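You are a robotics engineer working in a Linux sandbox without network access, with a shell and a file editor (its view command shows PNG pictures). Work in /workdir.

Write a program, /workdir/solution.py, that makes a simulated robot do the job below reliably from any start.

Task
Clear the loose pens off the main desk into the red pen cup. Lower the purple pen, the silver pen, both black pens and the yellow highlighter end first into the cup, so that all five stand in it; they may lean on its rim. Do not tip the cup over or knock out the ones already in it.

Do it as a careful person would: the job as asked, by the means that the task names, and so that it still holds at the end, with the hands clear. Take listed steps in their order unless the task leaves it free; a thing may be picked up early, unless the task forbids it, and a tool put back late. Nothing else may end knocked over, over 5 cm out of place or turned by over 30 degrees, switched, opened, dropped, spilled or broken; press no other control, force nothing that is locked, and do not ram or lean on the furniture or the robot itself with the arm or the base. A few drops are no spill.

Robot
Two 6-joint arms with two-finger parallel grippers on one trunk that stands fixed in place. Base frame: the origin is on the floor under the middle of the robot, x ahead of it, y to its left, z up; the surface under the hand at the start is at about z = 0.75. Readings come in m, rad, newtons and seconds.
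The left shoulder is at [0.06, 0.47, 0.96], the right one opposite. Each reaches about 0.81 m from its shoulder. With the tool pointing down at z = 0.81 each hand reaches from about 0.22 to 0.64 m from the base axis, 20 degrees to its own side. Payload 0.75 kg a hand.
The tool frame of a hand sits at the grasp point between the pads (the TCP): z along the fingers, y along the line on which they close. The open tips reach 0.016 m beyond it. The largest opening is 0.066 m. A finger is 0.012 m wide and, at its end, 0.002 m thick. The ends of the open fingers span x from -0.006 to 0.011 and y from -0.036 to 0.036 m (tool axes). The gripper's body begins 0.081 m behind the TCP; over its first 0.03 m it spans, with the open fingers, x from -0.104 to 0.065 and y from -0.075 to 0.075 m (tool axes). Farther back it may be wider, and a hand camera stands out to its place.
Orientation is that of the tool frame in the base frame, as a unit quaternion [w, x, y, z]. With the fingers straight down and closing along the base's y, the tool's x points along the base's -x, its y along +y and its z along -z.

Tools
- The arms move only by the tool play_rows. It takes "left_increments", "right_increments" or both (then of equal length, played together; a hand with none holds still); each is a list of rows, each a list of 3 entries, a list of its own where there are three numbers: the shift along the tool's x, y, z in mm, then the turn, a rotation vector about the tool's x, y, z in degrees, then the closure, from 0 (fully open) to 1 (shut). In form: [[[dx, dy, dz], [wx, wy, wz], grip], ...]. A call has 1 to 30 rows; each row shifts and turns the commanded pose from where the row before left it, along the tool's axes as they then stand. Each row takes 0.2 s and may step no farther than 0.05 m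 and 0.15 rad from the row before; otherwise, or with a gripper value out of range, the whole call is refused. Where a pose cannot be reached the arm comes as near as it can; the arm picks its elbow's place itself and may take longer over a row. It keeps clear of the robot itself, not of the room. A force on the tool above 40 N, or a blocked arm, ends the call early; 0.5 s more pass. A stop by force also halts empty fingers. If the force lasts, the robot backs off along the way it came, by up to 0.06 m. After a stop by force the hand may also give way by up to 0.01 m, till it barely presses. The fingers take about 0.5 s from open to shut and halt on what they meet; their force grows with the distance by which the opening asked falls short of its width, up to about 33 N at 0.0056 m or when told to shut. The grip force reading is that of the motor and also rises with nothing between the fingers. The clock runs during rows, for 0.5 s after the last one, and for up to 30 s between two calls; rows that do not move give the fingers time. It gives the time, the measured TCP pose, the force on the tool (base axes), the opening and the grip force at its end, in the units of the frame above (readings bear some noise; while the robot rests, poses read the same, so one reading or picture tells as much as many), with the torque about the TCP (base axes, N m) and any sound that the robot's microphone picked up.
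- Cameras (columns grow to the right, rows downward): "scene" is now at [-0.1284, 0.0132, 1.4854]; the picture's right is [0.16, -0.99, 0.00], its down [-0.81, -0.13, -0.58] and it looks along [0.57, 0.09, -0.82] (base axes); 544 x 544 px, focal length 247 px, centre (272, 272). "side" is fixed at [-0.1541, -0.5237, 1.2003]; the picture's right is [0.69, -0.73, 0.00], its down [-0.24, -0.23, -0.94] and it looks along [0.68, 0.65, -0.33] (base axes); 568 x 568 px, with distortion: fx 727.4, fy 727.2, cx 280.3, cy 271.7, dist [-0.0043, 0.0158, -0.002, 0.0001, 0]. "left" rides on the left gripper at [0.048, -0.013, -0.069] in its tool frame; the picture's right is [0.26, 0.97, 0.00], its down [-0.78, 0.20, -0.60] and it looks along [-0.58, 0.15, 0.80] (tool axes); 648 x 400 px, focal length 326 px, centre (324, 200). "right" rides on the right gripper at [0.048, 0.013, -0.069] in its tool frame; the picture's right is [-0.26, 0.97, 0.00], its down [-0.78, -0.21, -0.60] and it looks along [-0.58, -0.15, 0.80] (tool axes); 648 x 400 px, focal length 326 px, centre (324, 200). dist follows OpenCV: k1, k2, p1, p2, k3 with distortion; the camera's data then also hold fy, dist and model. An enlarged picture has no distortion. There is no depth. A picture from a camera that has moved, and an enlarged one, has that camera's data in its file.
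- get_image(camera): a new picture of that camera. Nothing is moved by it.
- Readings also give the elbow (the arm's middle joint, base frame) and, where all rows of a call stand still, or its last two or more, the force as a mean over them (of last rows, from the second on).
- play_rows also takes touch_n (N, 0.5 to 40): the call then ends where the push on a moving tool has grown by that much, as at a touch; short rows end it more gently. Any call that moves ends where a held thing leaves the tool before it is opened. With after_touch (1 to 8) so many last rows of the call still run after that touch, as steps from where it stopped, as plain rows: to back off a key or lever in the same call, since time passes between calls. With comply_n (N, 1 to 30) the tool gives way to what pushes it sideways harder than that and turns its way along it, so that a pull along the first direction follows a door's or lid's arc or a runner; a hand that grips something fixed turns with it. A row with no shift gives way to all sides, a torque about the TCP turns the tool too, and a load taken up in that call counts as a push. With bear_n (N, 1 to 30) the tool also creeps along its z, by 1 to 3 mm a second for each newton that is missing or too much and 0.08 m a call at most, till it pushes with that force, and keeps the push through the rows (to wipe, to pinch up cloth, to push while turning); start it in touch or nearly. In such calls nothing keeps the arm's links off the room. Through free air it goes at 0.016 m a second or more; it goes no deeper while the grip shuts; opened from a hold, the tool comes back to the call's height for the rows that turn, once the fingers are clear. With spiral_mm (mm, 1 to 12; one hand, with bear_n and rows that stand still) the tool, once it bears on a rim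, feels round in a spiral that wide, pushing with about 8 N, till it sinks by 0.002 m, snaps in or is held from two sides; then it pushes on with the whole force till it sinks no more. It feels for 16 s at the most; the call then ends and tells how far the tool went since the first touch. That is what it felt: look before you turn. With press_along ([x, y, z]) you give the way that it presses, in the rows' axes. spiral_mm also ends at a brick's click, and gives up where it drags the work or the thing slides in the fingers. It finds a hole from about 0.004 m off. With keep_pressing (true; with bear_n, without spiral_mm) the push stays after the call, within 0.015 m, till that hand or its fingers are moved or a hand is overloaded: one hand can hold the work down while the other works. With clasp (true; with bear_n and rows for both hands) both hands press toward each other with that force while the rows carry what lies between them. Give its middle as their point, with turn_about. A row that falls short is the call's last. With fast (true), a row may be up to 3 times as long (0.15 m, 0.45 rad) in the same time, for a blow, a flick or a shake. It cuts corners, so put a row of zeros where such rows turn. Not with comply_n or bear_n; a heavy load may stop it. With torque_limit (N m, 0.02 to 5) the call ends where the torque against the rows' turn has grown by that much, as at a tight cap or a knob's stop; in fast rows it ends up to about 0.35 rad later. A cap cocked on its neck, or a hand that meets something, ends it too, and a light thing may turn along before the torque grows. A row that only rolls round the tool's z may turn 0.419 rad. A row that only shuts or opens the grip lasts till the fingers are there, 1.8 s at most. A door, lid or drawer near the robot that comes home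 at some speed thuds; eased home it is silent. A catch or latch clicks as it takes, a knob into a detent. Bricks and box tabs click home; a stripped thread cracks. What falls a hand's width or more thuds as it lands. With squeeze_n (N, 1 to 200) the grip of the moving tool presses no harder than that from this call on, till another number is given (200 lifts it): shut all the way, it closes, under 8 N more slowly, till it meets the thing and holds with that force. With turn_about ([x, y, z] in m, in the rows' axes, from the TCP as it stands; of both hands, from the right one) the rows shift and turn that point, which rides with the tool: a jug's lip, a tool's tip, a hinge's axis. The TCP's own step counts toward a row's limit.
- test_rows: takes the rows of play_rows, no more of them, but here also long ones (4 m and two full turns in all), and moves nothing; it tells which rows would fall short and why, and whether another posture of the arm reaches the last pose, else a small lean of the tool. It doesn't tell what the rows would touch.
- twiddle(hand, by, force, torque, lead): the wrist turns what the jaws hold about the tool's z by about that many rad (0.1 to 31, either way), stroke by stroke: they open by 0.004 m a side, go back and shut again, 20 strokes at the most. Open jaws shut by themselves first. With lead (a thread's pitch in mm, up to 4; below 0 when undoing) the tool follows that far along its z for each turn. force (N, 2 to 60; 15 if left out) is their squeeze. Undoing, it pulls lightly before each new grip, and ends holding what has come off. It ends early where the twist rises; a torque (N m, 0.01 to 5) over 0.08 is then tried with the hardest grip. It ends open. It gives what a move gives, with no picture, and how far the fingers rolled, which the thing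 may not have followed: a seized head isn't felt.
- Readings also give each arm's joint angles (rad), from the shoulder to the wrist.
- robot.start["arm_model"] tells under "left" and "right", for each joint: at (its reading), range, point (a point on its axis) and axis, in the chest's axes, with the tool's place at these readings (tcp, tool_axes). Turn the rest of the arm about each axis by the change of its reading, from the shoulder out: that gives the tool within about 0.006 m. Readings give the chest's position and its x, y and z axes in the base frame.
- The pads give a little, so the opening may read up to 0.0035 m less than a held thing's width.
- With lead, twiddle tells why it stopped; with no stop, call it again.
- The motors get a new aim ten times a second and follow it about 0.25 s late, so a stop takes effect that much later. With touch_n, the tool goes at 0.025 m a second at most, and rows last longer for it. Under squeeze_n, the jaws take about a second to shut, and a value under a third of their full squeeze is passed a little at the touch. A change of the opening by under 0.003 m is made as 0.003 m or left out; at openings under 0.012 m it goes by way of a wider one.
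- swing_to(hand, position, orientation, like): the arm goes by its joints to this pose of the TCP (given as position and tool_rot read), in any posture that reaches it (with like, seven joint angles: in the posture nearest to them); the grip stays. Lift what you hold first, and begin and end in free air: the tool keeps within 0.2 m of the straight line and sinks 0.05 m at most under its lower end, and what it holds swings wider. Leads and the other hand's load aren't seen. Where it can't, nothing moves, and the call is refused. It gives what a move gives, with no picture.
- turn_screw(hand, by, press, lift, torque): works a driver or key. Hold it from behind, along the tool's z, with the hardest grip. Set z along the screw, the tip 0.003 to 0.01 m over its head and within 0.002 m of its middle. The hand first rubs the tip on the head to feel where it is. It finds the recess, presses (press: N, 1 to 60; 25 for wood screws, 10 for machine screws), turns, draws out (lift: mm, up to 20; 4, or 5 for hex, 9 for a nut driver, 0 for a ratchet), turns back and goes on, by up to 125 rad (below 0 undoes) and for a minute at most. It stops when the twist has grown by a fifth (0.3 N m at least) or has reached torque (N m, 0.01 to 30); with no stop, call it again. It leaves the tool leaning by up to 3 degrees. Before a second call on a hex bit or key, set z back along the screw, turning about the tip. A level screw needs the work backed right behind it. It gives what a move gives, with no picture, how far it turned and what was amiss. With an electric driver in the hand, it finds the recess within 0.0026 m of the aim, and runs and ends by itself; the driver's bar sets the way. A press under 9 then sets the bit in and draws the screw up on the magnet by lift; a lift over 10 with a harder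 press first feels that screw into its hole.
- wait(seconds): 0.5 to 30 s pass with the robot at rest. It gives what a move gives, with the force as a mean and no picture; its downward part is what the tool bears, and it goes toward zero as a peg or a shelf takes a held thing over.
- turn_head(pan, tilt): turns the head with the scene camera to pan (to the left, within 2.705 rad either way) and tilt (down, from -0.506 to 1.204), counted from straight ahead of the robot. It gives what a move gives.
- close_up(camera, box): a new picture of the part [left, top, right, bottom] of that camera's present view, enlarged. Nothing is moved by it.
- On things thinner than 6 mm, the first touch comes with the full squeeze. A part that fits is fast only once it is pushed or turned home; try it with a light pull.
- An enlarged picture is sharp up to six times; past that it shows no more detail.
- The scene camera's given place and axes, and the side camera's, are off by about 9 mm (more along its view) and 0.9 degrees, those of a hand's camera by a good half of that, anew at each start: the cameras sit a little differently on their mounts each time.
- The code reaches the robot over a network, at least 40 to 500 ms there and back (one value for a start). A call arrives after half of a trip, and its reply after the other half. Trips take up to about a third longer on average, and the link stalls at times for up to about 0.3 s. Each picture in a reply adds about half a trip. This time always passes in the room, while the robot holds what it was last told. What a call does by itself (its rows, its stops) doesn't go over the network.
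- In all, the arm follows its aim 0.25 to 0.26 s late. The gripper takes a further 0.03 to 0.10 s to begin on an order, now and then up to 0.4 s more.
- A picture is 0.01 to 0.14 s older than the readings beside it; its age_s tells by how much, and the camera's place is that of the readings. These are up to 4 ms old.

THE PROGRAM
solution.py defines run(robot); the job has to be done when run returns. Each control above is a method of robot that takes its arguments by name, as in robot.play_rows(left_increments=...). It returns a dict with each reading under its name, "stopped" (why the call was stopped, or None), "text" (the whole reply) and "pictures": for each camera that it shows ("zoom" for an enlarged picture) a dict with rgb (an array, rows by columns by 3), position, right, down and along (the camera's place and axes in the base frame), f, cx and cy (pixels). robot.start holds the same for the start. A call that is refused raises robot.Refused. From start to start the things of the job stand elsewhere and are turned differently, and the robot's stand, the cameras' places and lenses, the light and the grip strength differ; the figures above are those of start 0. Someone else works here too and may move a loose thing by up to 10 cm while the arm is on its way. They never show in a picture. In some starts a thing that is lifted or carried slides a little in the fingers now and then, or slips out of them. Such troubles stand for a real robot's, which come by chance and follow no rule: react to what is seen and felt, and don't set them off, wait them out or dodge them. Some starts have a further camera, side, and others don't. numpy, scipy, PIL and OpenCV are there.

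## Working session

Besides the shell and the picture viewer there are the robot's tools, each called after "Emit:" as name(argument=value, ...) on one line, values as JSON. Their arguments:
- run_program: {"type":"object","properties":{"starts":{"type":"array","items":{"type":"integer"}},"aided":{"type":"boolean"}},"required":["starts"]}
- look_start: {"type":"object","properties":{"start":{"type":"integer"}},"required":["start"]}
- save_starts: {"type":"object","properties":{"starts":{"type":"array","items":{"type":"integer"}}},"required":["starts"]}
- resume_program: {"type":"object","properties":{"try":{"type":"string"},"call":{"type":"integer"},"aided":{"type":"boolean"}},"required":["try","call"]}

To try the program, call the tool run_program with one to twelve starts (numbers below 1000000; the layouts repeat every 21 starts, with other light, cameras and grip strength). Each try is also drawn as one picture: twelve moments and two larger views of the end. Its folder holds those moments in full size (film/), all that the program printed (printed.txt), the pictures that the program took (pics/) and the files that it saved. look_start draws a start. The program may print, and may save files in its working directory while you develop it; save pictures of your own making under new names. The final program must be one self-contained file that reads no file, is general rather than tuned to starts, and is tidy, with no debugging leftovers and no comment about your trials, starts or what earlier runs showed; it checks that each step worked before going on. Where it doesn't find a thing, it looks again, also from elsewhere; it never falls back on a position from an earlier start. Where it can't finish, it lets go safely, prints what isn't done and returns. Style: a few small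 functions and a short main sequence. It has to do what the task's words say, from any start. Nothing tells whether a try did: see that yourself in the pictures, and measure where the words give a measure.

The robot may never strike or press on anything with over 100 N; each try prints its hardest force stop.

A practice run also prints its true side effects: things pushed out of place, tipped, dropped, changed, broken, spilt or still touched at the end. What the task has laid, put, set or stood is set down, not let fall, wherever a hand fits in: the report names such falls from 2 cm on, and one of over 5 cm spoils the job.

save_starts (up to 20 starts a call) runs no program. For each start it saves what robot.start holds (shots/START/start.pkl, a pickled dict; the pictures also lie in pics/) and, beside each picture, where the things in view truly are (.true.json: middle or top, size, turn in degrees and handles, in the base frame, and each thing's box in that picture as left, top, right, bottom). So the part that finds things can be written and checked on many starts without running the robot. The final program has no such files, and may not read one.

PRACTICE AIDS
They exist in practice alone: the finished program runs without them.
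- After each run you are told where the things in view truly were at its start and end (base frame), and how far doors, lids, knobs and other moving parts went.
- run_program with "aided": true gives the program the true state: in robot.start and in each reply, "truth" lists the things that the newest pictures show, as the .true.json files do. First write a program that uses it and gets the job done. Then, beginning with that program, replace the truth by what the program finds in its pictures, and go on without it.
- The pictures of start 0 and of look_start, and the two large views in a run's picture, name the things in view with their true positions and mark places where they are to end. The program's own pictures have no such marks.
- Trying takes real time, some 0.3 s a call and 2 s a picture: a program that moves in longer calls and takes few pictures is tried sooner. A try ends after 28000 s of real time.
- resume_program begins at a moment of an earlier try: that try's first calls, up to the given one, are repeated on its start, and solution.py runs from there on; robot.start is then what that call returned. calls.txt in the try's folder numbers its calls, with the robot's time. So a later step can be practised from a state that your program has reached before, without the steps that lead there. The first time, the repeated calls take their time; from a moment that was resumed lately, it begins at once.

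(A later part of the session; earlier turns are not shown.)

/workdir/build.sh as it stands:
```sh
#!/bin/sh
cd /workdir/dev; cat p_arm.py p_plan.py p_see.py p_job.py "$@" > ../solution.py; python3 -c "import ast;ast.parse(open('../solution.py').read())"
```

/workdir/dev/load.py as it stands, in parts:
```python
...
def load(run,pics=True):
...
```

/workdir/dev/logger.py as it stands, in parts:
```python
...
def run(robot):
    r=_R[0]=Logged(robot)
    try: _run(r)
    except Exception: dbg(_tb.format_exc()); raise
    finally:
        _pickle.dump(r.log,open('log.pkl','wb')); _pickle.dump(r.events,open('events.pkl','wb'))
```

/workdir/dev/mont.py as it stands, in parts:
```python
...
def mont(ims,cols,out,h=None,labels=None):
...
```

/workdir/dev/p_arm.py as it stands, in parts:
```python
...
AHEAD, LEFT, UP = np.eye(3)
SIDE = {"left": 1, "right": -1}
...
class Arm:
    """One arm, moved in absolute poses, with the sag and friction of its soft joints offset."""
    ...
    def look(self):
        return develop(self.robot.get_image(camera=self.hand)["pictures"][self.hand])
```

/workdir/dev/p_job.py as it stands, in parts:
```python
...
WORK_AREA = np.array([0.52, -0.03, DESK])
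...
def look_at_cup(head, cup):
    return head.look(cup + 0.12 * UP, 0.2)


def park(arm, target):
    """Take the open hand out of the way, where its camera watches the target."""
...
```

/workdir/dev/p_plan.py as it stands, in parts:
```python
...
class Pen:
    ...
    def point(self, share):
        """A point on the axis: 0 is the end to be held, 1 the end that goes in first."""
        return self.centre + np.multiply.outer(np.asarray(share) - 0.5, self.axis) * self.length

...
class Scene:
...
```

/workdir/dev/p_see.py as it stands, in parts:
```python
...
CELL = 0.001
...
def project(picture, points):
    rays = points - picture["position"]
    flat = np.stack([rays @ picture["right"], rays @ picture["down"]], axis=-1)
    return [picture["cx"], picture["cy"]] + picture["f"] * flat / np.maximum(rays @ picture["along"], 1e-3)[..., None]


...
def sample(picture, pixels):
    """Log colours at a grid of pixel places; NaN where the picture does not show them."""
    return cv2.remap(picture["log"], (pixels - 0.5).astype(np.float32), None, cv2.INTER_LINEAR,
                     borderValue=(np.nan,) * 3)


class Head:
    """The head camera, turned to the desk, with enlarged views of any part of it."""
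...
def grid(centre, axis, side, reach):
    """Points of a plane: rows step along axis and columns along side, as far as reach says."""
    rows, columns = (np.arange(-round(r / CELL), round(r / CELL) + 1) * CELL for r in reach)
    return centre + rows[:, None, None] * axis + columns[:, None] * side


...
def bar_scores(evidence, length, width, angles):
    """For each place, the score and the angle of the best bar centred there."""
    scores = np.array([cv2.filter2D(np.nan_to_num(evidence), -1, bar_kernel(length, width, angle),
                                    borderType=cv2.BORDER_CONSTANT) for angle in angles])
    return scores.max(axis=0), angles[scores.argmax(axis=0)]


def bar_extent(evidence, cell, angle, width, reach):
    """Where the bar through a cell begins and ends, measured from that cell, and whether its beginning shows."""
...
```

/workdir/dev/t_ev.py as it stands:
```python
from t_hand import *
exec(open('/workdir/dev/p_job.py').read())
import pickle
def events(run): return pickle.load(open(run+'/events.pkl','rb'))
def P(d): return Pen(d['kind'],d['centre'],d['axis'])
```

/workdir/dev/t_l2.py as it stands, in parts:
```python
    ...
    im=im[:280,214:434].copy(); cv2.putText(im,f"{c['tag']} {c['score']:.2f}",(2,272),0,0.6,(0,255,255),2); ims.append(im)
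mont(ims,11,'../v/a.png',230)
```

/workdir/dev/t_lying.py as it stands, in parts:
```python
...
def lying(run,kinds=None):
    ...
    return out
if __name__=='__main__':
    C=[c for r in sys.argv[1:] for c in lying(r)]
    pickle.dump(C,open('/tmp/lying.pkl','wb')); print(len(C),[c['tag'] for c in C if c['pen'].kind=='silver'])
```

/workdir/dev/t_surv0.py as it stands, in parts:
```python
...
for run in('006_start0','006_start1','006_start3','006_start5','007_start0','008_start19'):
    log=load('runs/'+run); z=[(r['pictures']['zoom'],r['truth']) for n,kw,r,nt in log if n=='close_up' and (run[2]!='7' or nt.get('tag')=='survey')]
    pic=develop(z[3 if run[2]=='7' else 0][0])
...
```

View /workdir/v/a.png

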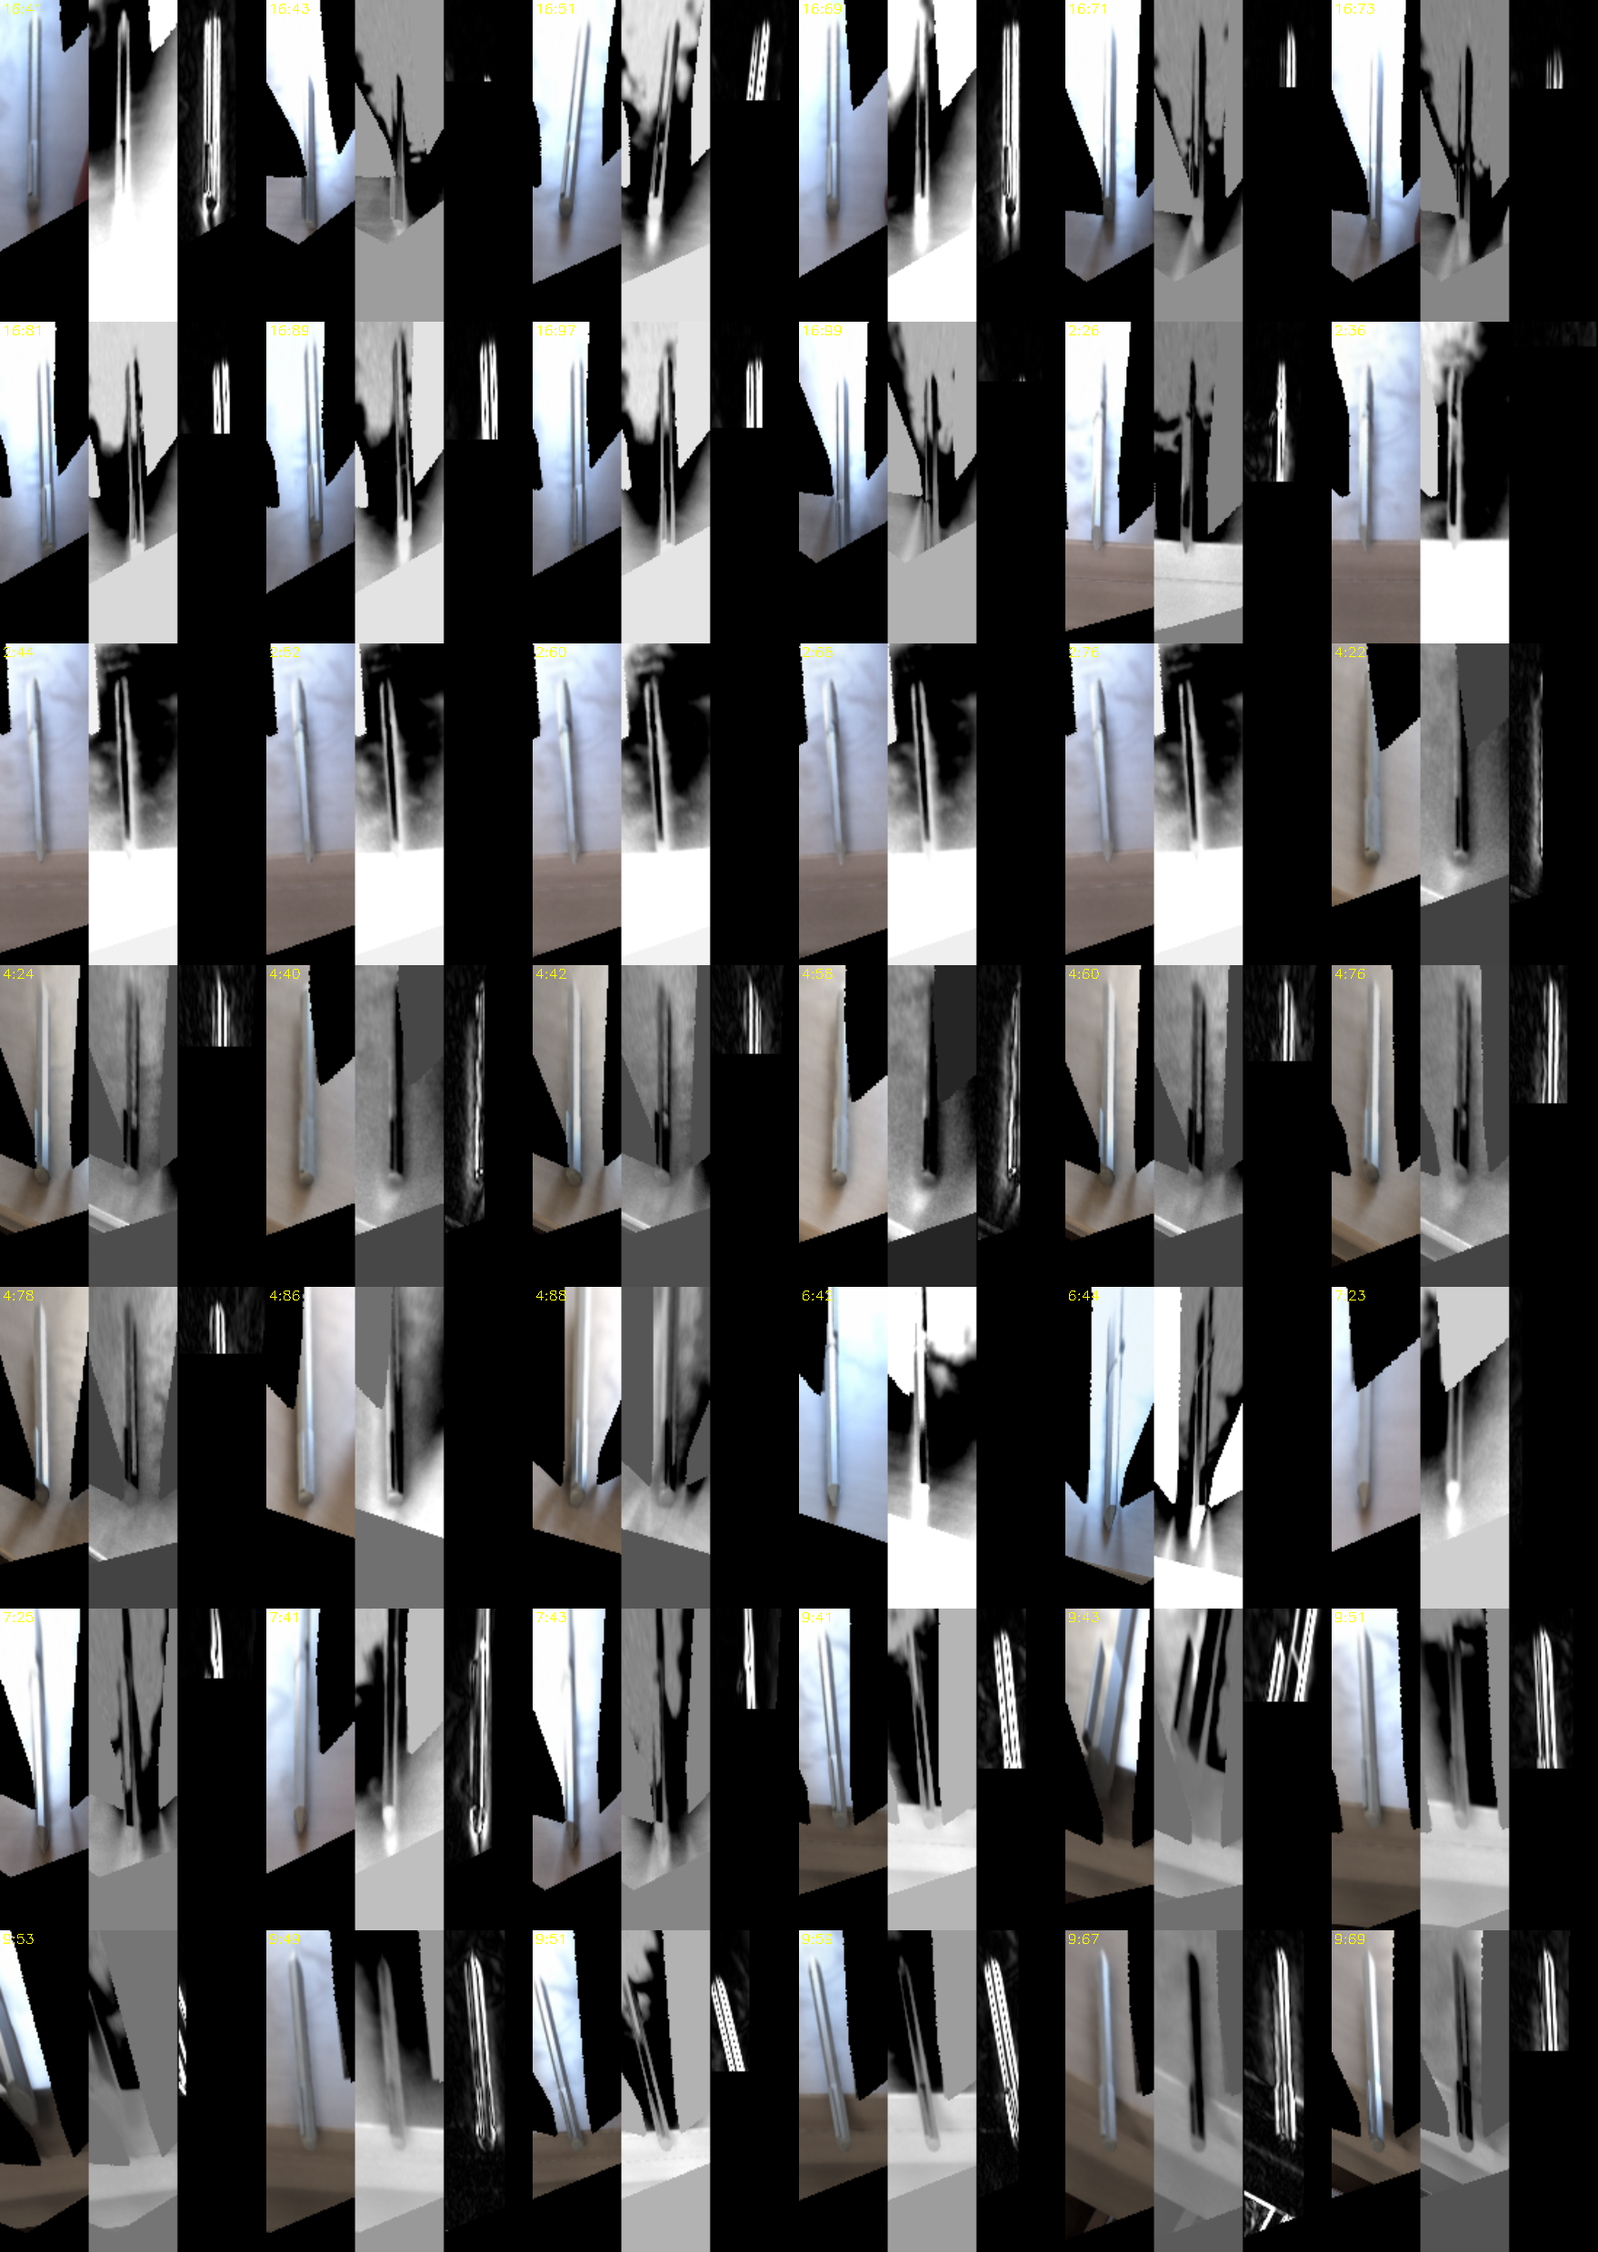

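```bash
cd /workdir/dev; cat > t_l3.py <<'E'
from t_ev import *
import os
if not os.path.exists('/tmp/silver.pkl'):
    C=[c for c in pickle.load(open('/tmp/lying.pkl','rb')) if c['pen'].kind=='silver']; pickle.dump(C,open('/tmp/silver.pkl','wb'))
C=pickle.load(open('/tmp/silver.pkl','rb'))
def streaks(colours):
    grey=cv2.GaussianBlur(colours.mean(axis=2),(1,5),0)
    detail=np.abs(grey-cv2.GaussianBlur(grey,(5,1),0))
    ev=np.clip(np.nan_to_num(detail)/0.012-0.35,0,1)
    return ndimage.grey_closing(ev,(1,7))+0*grey
ims=[]
for c in C[int(sys.argv[1])::2]:
    pic=c['pic']; pen=c['pen']; slack=c['slack']
    side = np.cross(UP, pen.axis)
    points = grid(pen.point(0.3), pen.axis, side, (0.075 + slack, 0.03 + slack))
    L=sample(pic,project(pic,points)); evidence=streaks(L)
    scores, angles = bar_scores(evidence, 0.6 * pen.length, pen.width, np.arange(-0.24, 0.25, 0.02))
    away = np.linalg.norm(points - pen.point(0.3), axis=2) / slack
    cell = np.unravel_index(np.argmax(scores * (1 - 0.3 * away ** 2).clip(0)), scores.shape)
    first, _, shows = bar_extent(evidence, cell, angles[cell], pen.width, 0.1)
    rgb=np.nan_to_num(np.exp(L)-12)[...,::-1].clip(0,255); e=np.repeat(np.nan_to_num(evidence*255,nan=60)[...,None],3,2)
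    d=np.array([np.sin(angles[cell]),np.cos(angles[cell])]); u=np.array(cell[::-1])+d*first/CELL; row=[]
    for im in(rgb,e):
        im=cv2.resize(np.uint8(im),None,fx=2,fy=2); cv2.circle(im,tuple(np.int32(u*2+1)),3,(0,255,0) if shows else (0,0,255),1); cv2.circle(im,tuple(np.int32((u+100*d)*2+1)),2,(0,255,0),1)
        row.append(im[:320,max(0,2*cell[1]-45):2*cell[1]+45][::-1,::-1])
    im=np.hstack(row).copy(); cv2.putText(im,f"{c['tag']} {scores[cell]:.2f}",(2,14),0,0.5,(0,255,255),1); ims.append(im)
mont(ims,11,'../v/a.png')
E
python3 t_l3.py 0
```

```text
(no output)
```

View /workdir/v/a.png

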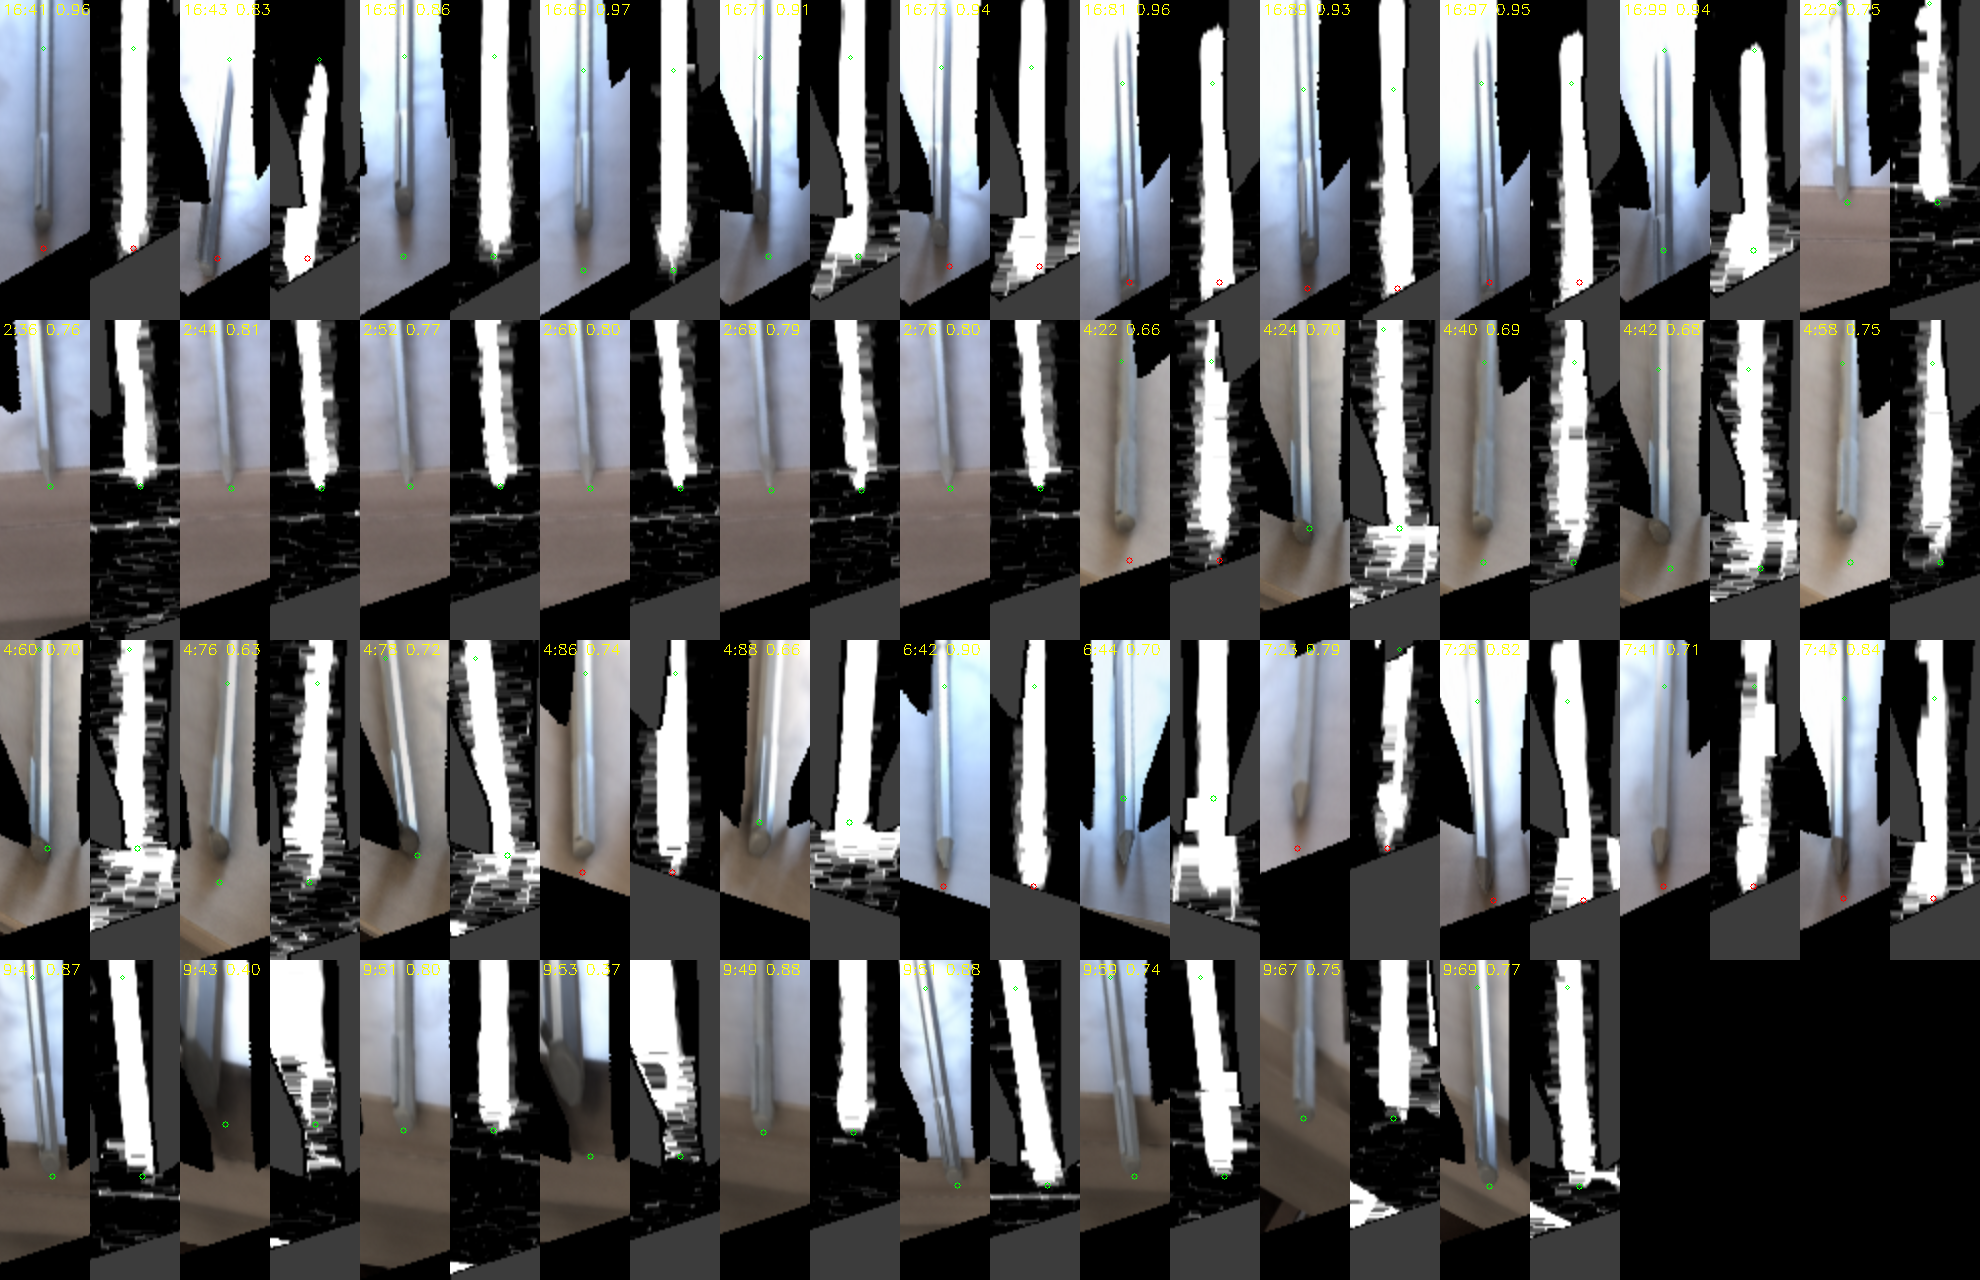

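```bash
cd /workdir/dev; cat > t_l3.py <<'E'
from t_ev import *
C=pickle.load(open('/tmp/silver.pkl','rb'))
def crisp(picture):
    smooth=cv2.GaussianBlur(picture['log'],(3,9),0)
    detail=np.abs(smooth-cv2.GaussianBlur(smooth,(7,1),0))
    detail=cv2.GaussianBlur(detail,(5,5),0)
    return {**picture,'log':detail}
def streaks(picture,points):
    d=sample(crisp(picture),project(picture,points)).mean(axis=2)
    n=np.nanmedian(d)
    ev=np.clip((np.nan_to_num(d)-2*n)/0.008,0,1)
    return ndimage.grey_closing(ev,(1,7))+0*d,n
ims=[]
for c in C[int(sys.argv[1])::2]:
    pic=c['pic']; pen=c['pen']; slack=c['slack']
    side = np.cross(UP, pen.axis)
    points = grid(pen.point(0.3), pen.axis, side, (0.075 + slack, 0.03 + slack))
    L=sample(pic,project(pic,points)); evidence,n=streaks(pic,points)
    scores, angles = bar_scores(evidence, 0.6 * pen.length, pen.width, np.arange(-0.24, 0.25, 0.02))
    away = np.linalg.norm(points - pen.point(0.3), axis=2) / slack
    cell = np.unravel_index(np.argmax(scores * (1 - 0.3 * away ** 2).clip(0)), scores.shape)
    first, _, shows = bar_extent(evidence, cell, angles[cell], pen.width, 0.1)
    rgb=np.nan_to_num(np.exp(L)-12)[...,::-1].clip(0,255); e=np.repeat(np.nan_to_num(evidence*255,nan=60)[...,None],3,2)
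    d=np.array([np.sin(angles[cell]),np.cos(angles[cell])]); u=np.array(cell[::-1])+d*first/CELL; row=[]
    for im in(rgb,e):
        im=cv2.resize(np.uint8(im),None,fx=2,fy=2); cv2.circle(im,tuple(np.int32(u*2+1)),3,(0,255,0) if shows else (0,0,255),1); cv2.circle(im,tuple(np.int32((u+100*d)*2+1)),2,(0,255,0),1)
        row.append(im[:320,max(0,2*cell[1]-45):2*cell[1]+45][::-1,::-1])
    im=np.hstack(row).copy(); cv2.putText(im,f"{c['tag']} {scores[cell]:.2f} {n*1e3:.1f}",(2,14),0,0.5,(0,255,255),1); ims.append(im)
mont(ims,11,'../v/a.png')
E
python3 t_l3.py 0
```

```text
(no output)
```

View /workdir/v/a.png

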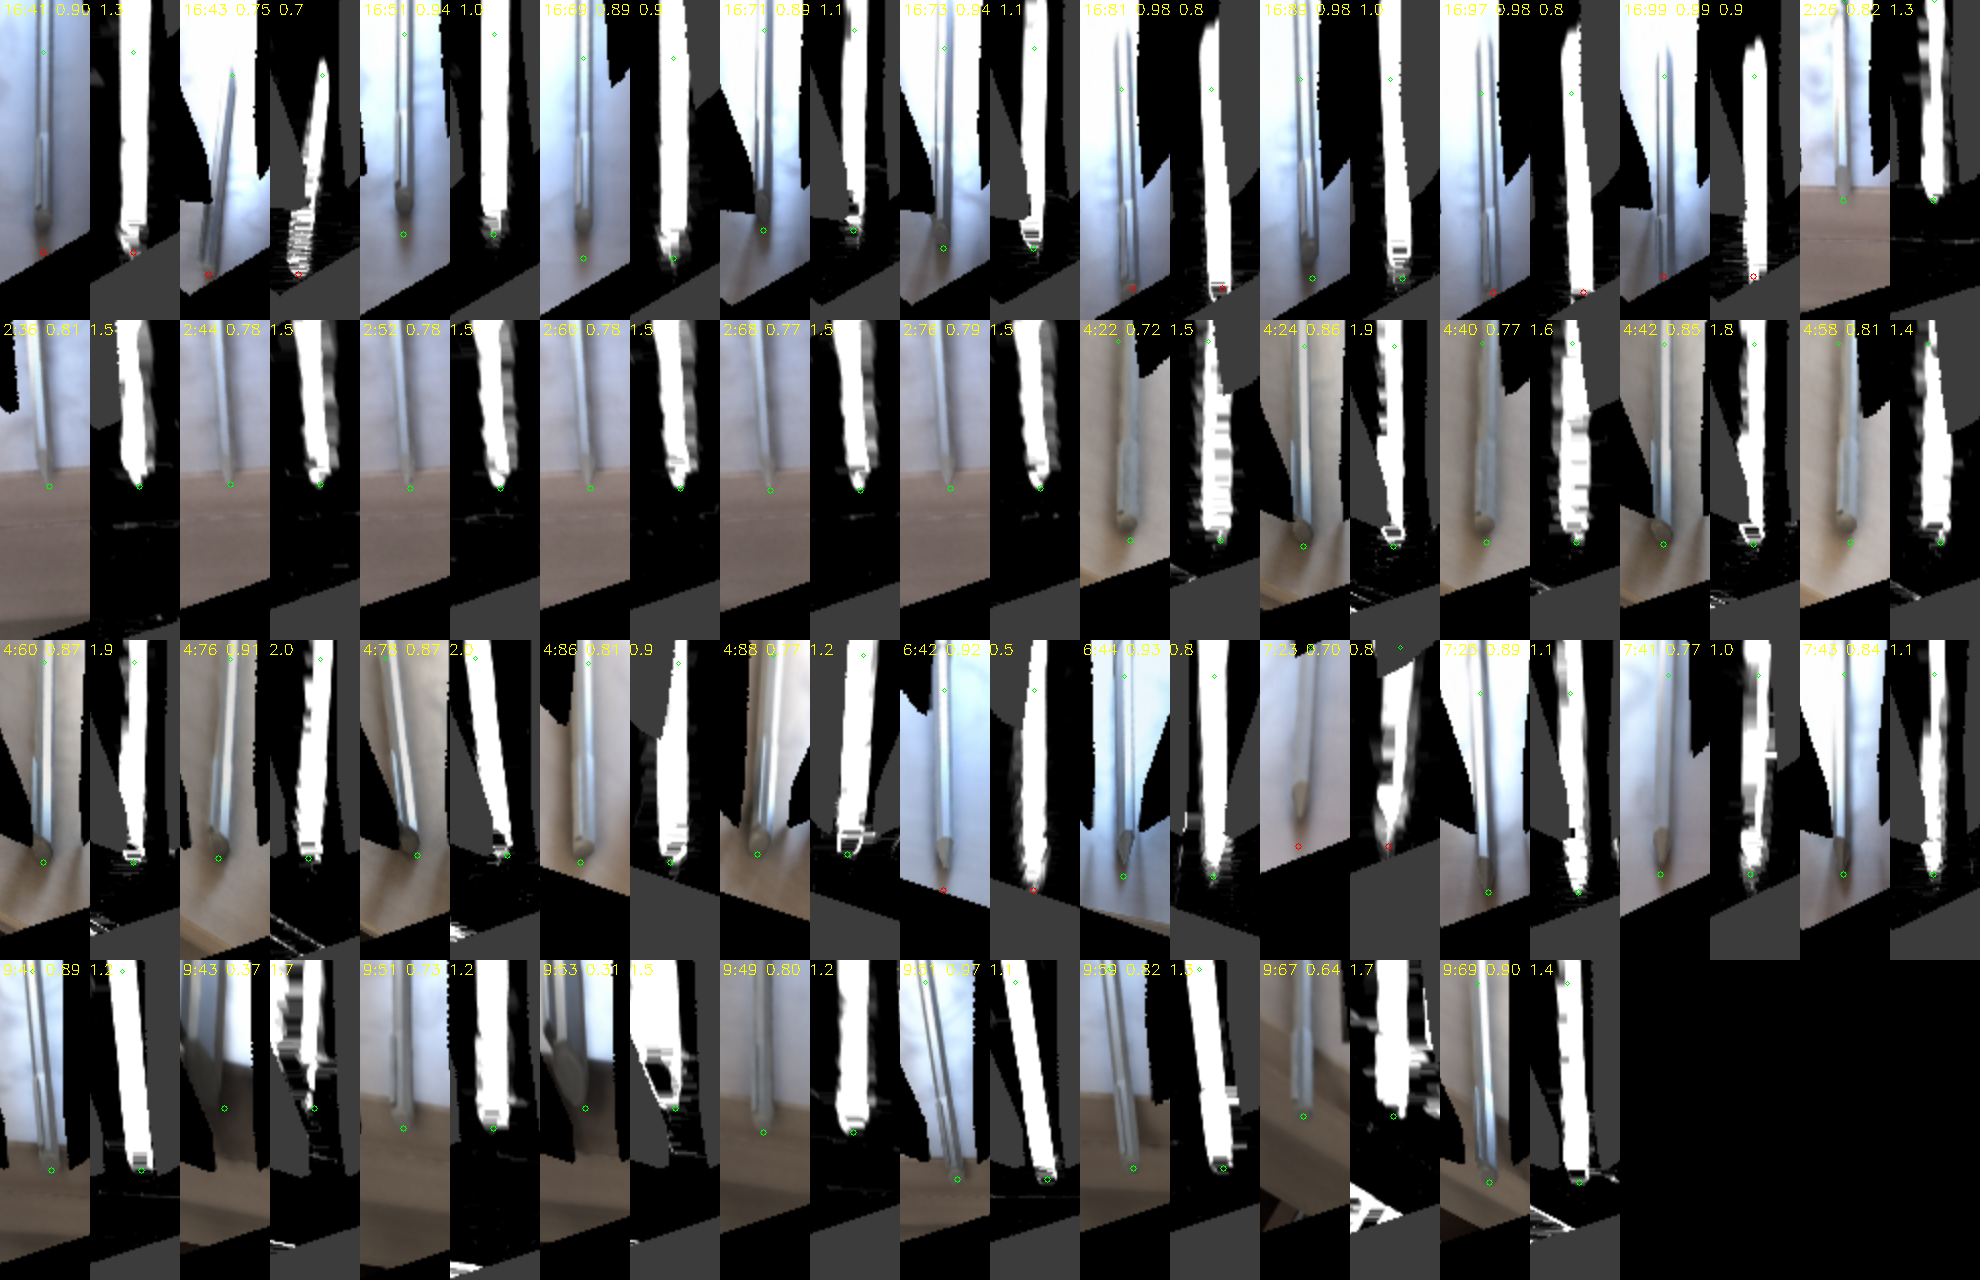

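```bash
cd /workdir/dev; cat t_surv0.py; cat > t_surv.py <<'E'
from t_ev import *
def surveys(run):
    log=load(run,False); out=[]
    idx=[i for i,l in enumerate(log) if l[0]=='close_up' and l[3]['tag']=='survey']
    for i in idx:
        if i+1 in idx and log[i+2][0]=='get_image':
            pics=[]
            for k in(0,1,3):
                p=next(iter(log[i+k][2]['pictures'].values())); p['rgb']=cv2.imread(p['file'])[:,:,::-1].copy(); pics.append(p)
            out.append(dict(tag=run[-11:].replace('start','')+f':{i}',halves=pics[:2],cup=pics[2],truth=log[i+2][2]['truth']))
    return out
if __name__=='__main__':
    S=[s for r in sorted(glob.glob('../runs/009*')+glob.glob('../runs/010*')) for s in surveys(r)]
    print(len(S),[s['tag'] for s in S]); pickle.dump(S,open('/tmp/surv.pkl','wb'))
    ims=[p['rgb'][:,:,::-1] for s in (S[0],S[20],S[45]) for p in s['halves']]
    mont(ims,2,'../v/a.png')
E
python3 t_surv.py
```

```text
from t_hand import *
ims=[]
for run in('006_start0','006_start1','006_start3','006_start5','007_start0','008_start19'):
    log=load('runs/'+run); z=[(r['pictures']['zoom'],r['truth']) for n,kw,r,nt in log if n=='close_up' and (run[2]!='7' or nt.get('tag')=='survey')]
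    pic=develop(z[3 if run[2]=='7' else 0][0])
    pts=grid(np.array([0.52,-0.03,0.755]),-AHEAD,-LEFT,(0.23,0.42)); c=sample(pic,project(pic,pts))
    a=np.nan_to_num(np.exp(c[...,::-1])-12); a=a*150/np.nanmedian(np.exp(c)-12)
    g=np.nan_to_num(np.abs(cv2.morphologyEx(np.nan_to_num(c),cv2.MORPH_GRADIENT,np.ones((5,5)))).max(2))
    e=np.nan_to_num(stand_out(c@np.float32(COLOUR_KEY['silver'])))
    ims+= [a.clip(0,255).astype(np.uint8),np.repeat((g*500).clip(0,255)[...,None],3,2).astype(np.uint8),np.repeat((e*255)[...,None],3,2).astype(np.uint8)]
mont(ims,3,'v/a.png',300)
75 ['/009_2:5', '/009_2:25', '/009_2:45', '/009_2:69', '/009_2:93', '/009_2:117', '/009_2:137', '/009_2:161', '/009_4:5', '/009_4:31', '/009_4:55', '/009_4:83', '/009_4:107', '/009_4:138', '/009_4:166', '/009_4:182', '/009_7:5', '/009_7:27', '/009_7:47', '/009_7:67', '/009_7:87', '/009_7:108', '/009_7:128', '/009_7:148', '/009_9:5', '/009_9:26', '/009_9:46', '/009_9:67', '/009_9:101', '/009_9:121', '/009_9:141', '/009_9:175', '010_16:5', '010_16:52', '010_16:88', '010_16:107', '010_16:148', '010_16:176', '010_16:192', '010_16:208', '/010_2:5', '/010_2:47', '/010_2:77', '/010_2:94', '/010_2:110', '/010_2:126', '/010_2:142', '/010_2:158', '/010_4:5', '/010_4:43', '/010_4:86', '/010_4:130', '/010_4:170', '/010_4:196', '/010_4:235', '/010_4:273', '/010_6:5', '/010_6:45', '/010_6:84', '/010_6:127', '/010_6:171', '/010_6:215', '/010_6:232', '/010_6:260', '/010_7:5', '/010_7:46', '/010_7:85', '/010_7:125', '/010_7:161', '/010_7:195', '/010_7:231', '/010_9:5', '/010_9:34', '/010_9:83', '/010_9:110']
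```

View /workdir/v/a.png

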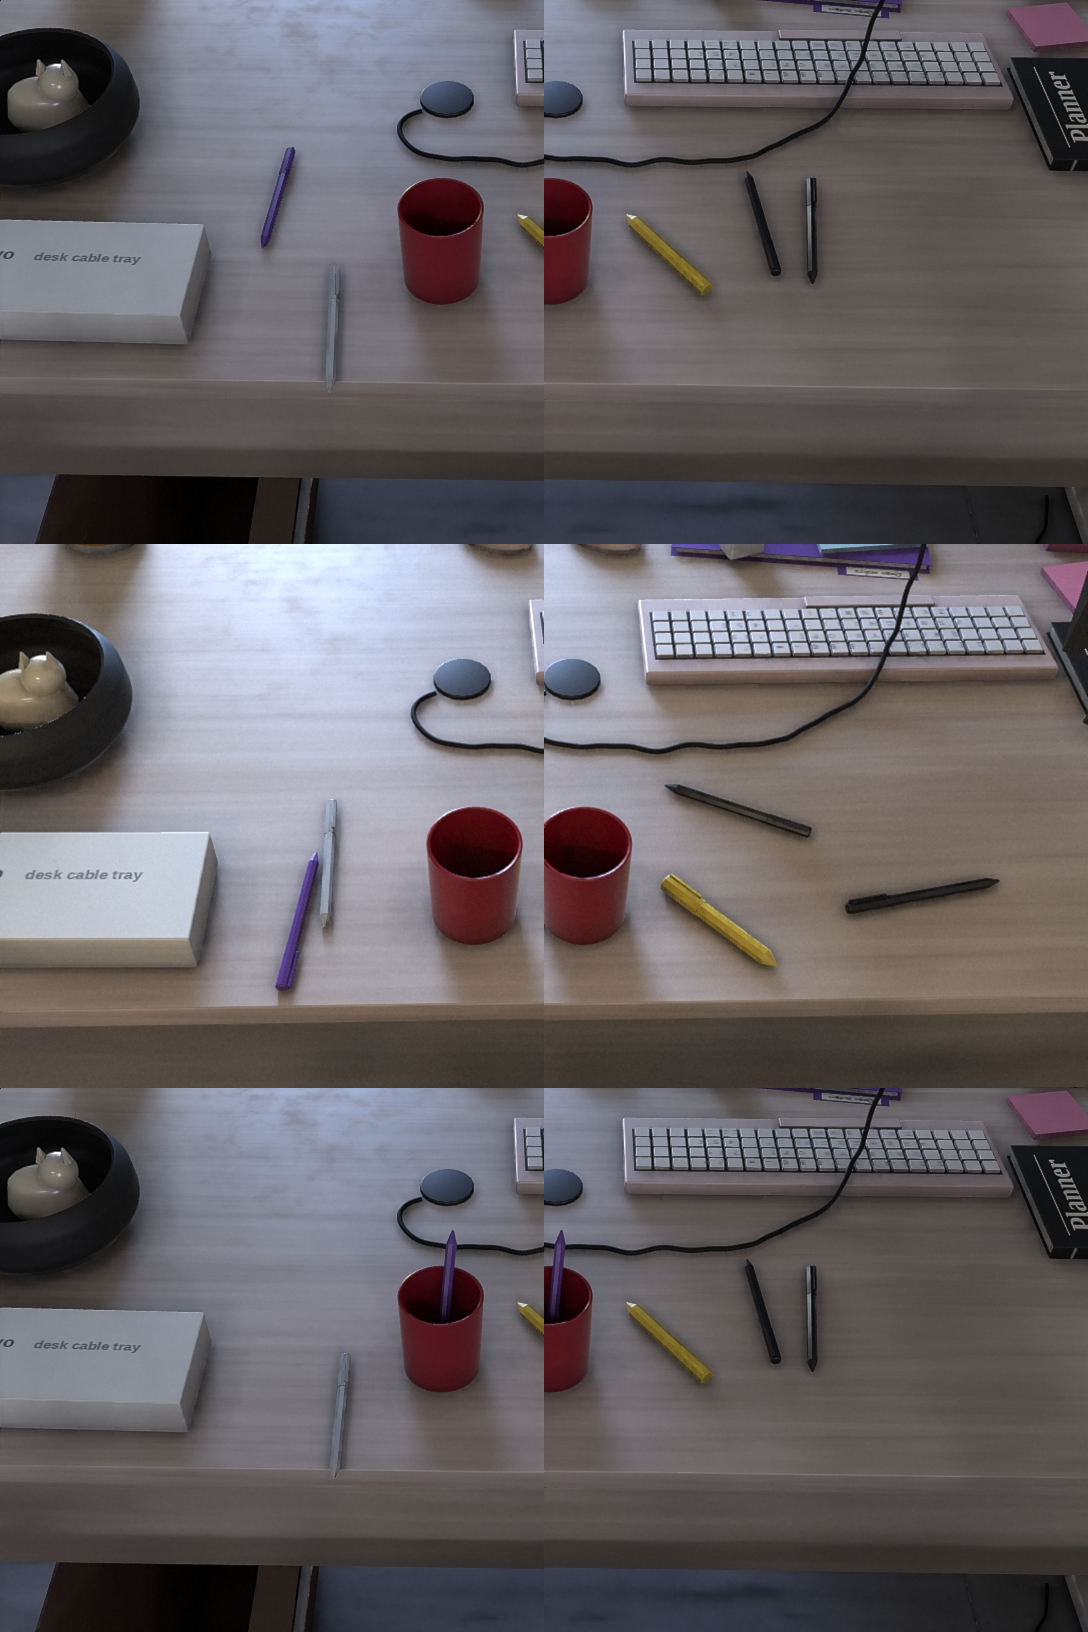

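```bash
cd /workdir/dev; cat > d_collect.py <<'E'

def survey(head,arms,cup):
    robot=head.robot
    halves=[head.look(WORK_AREA+LEFT*y,0.25) for y in(0.2,-0.2)]
    head.robot.get_image(camera='scene')
    pic=look_at_cup(head,cup)
    return Scene(cup,[],[])
def run(robot):
    arms={h:Arm(robot,h) for h in SIDE}
    head=Head(robot)
    for a in arms.values(): park(a,WORK_AREA)
    survey(head,arms,WORK_AREA)
E
cd ..; ./build.sh d_collect.py logger.py
```

```text
(no output)
```

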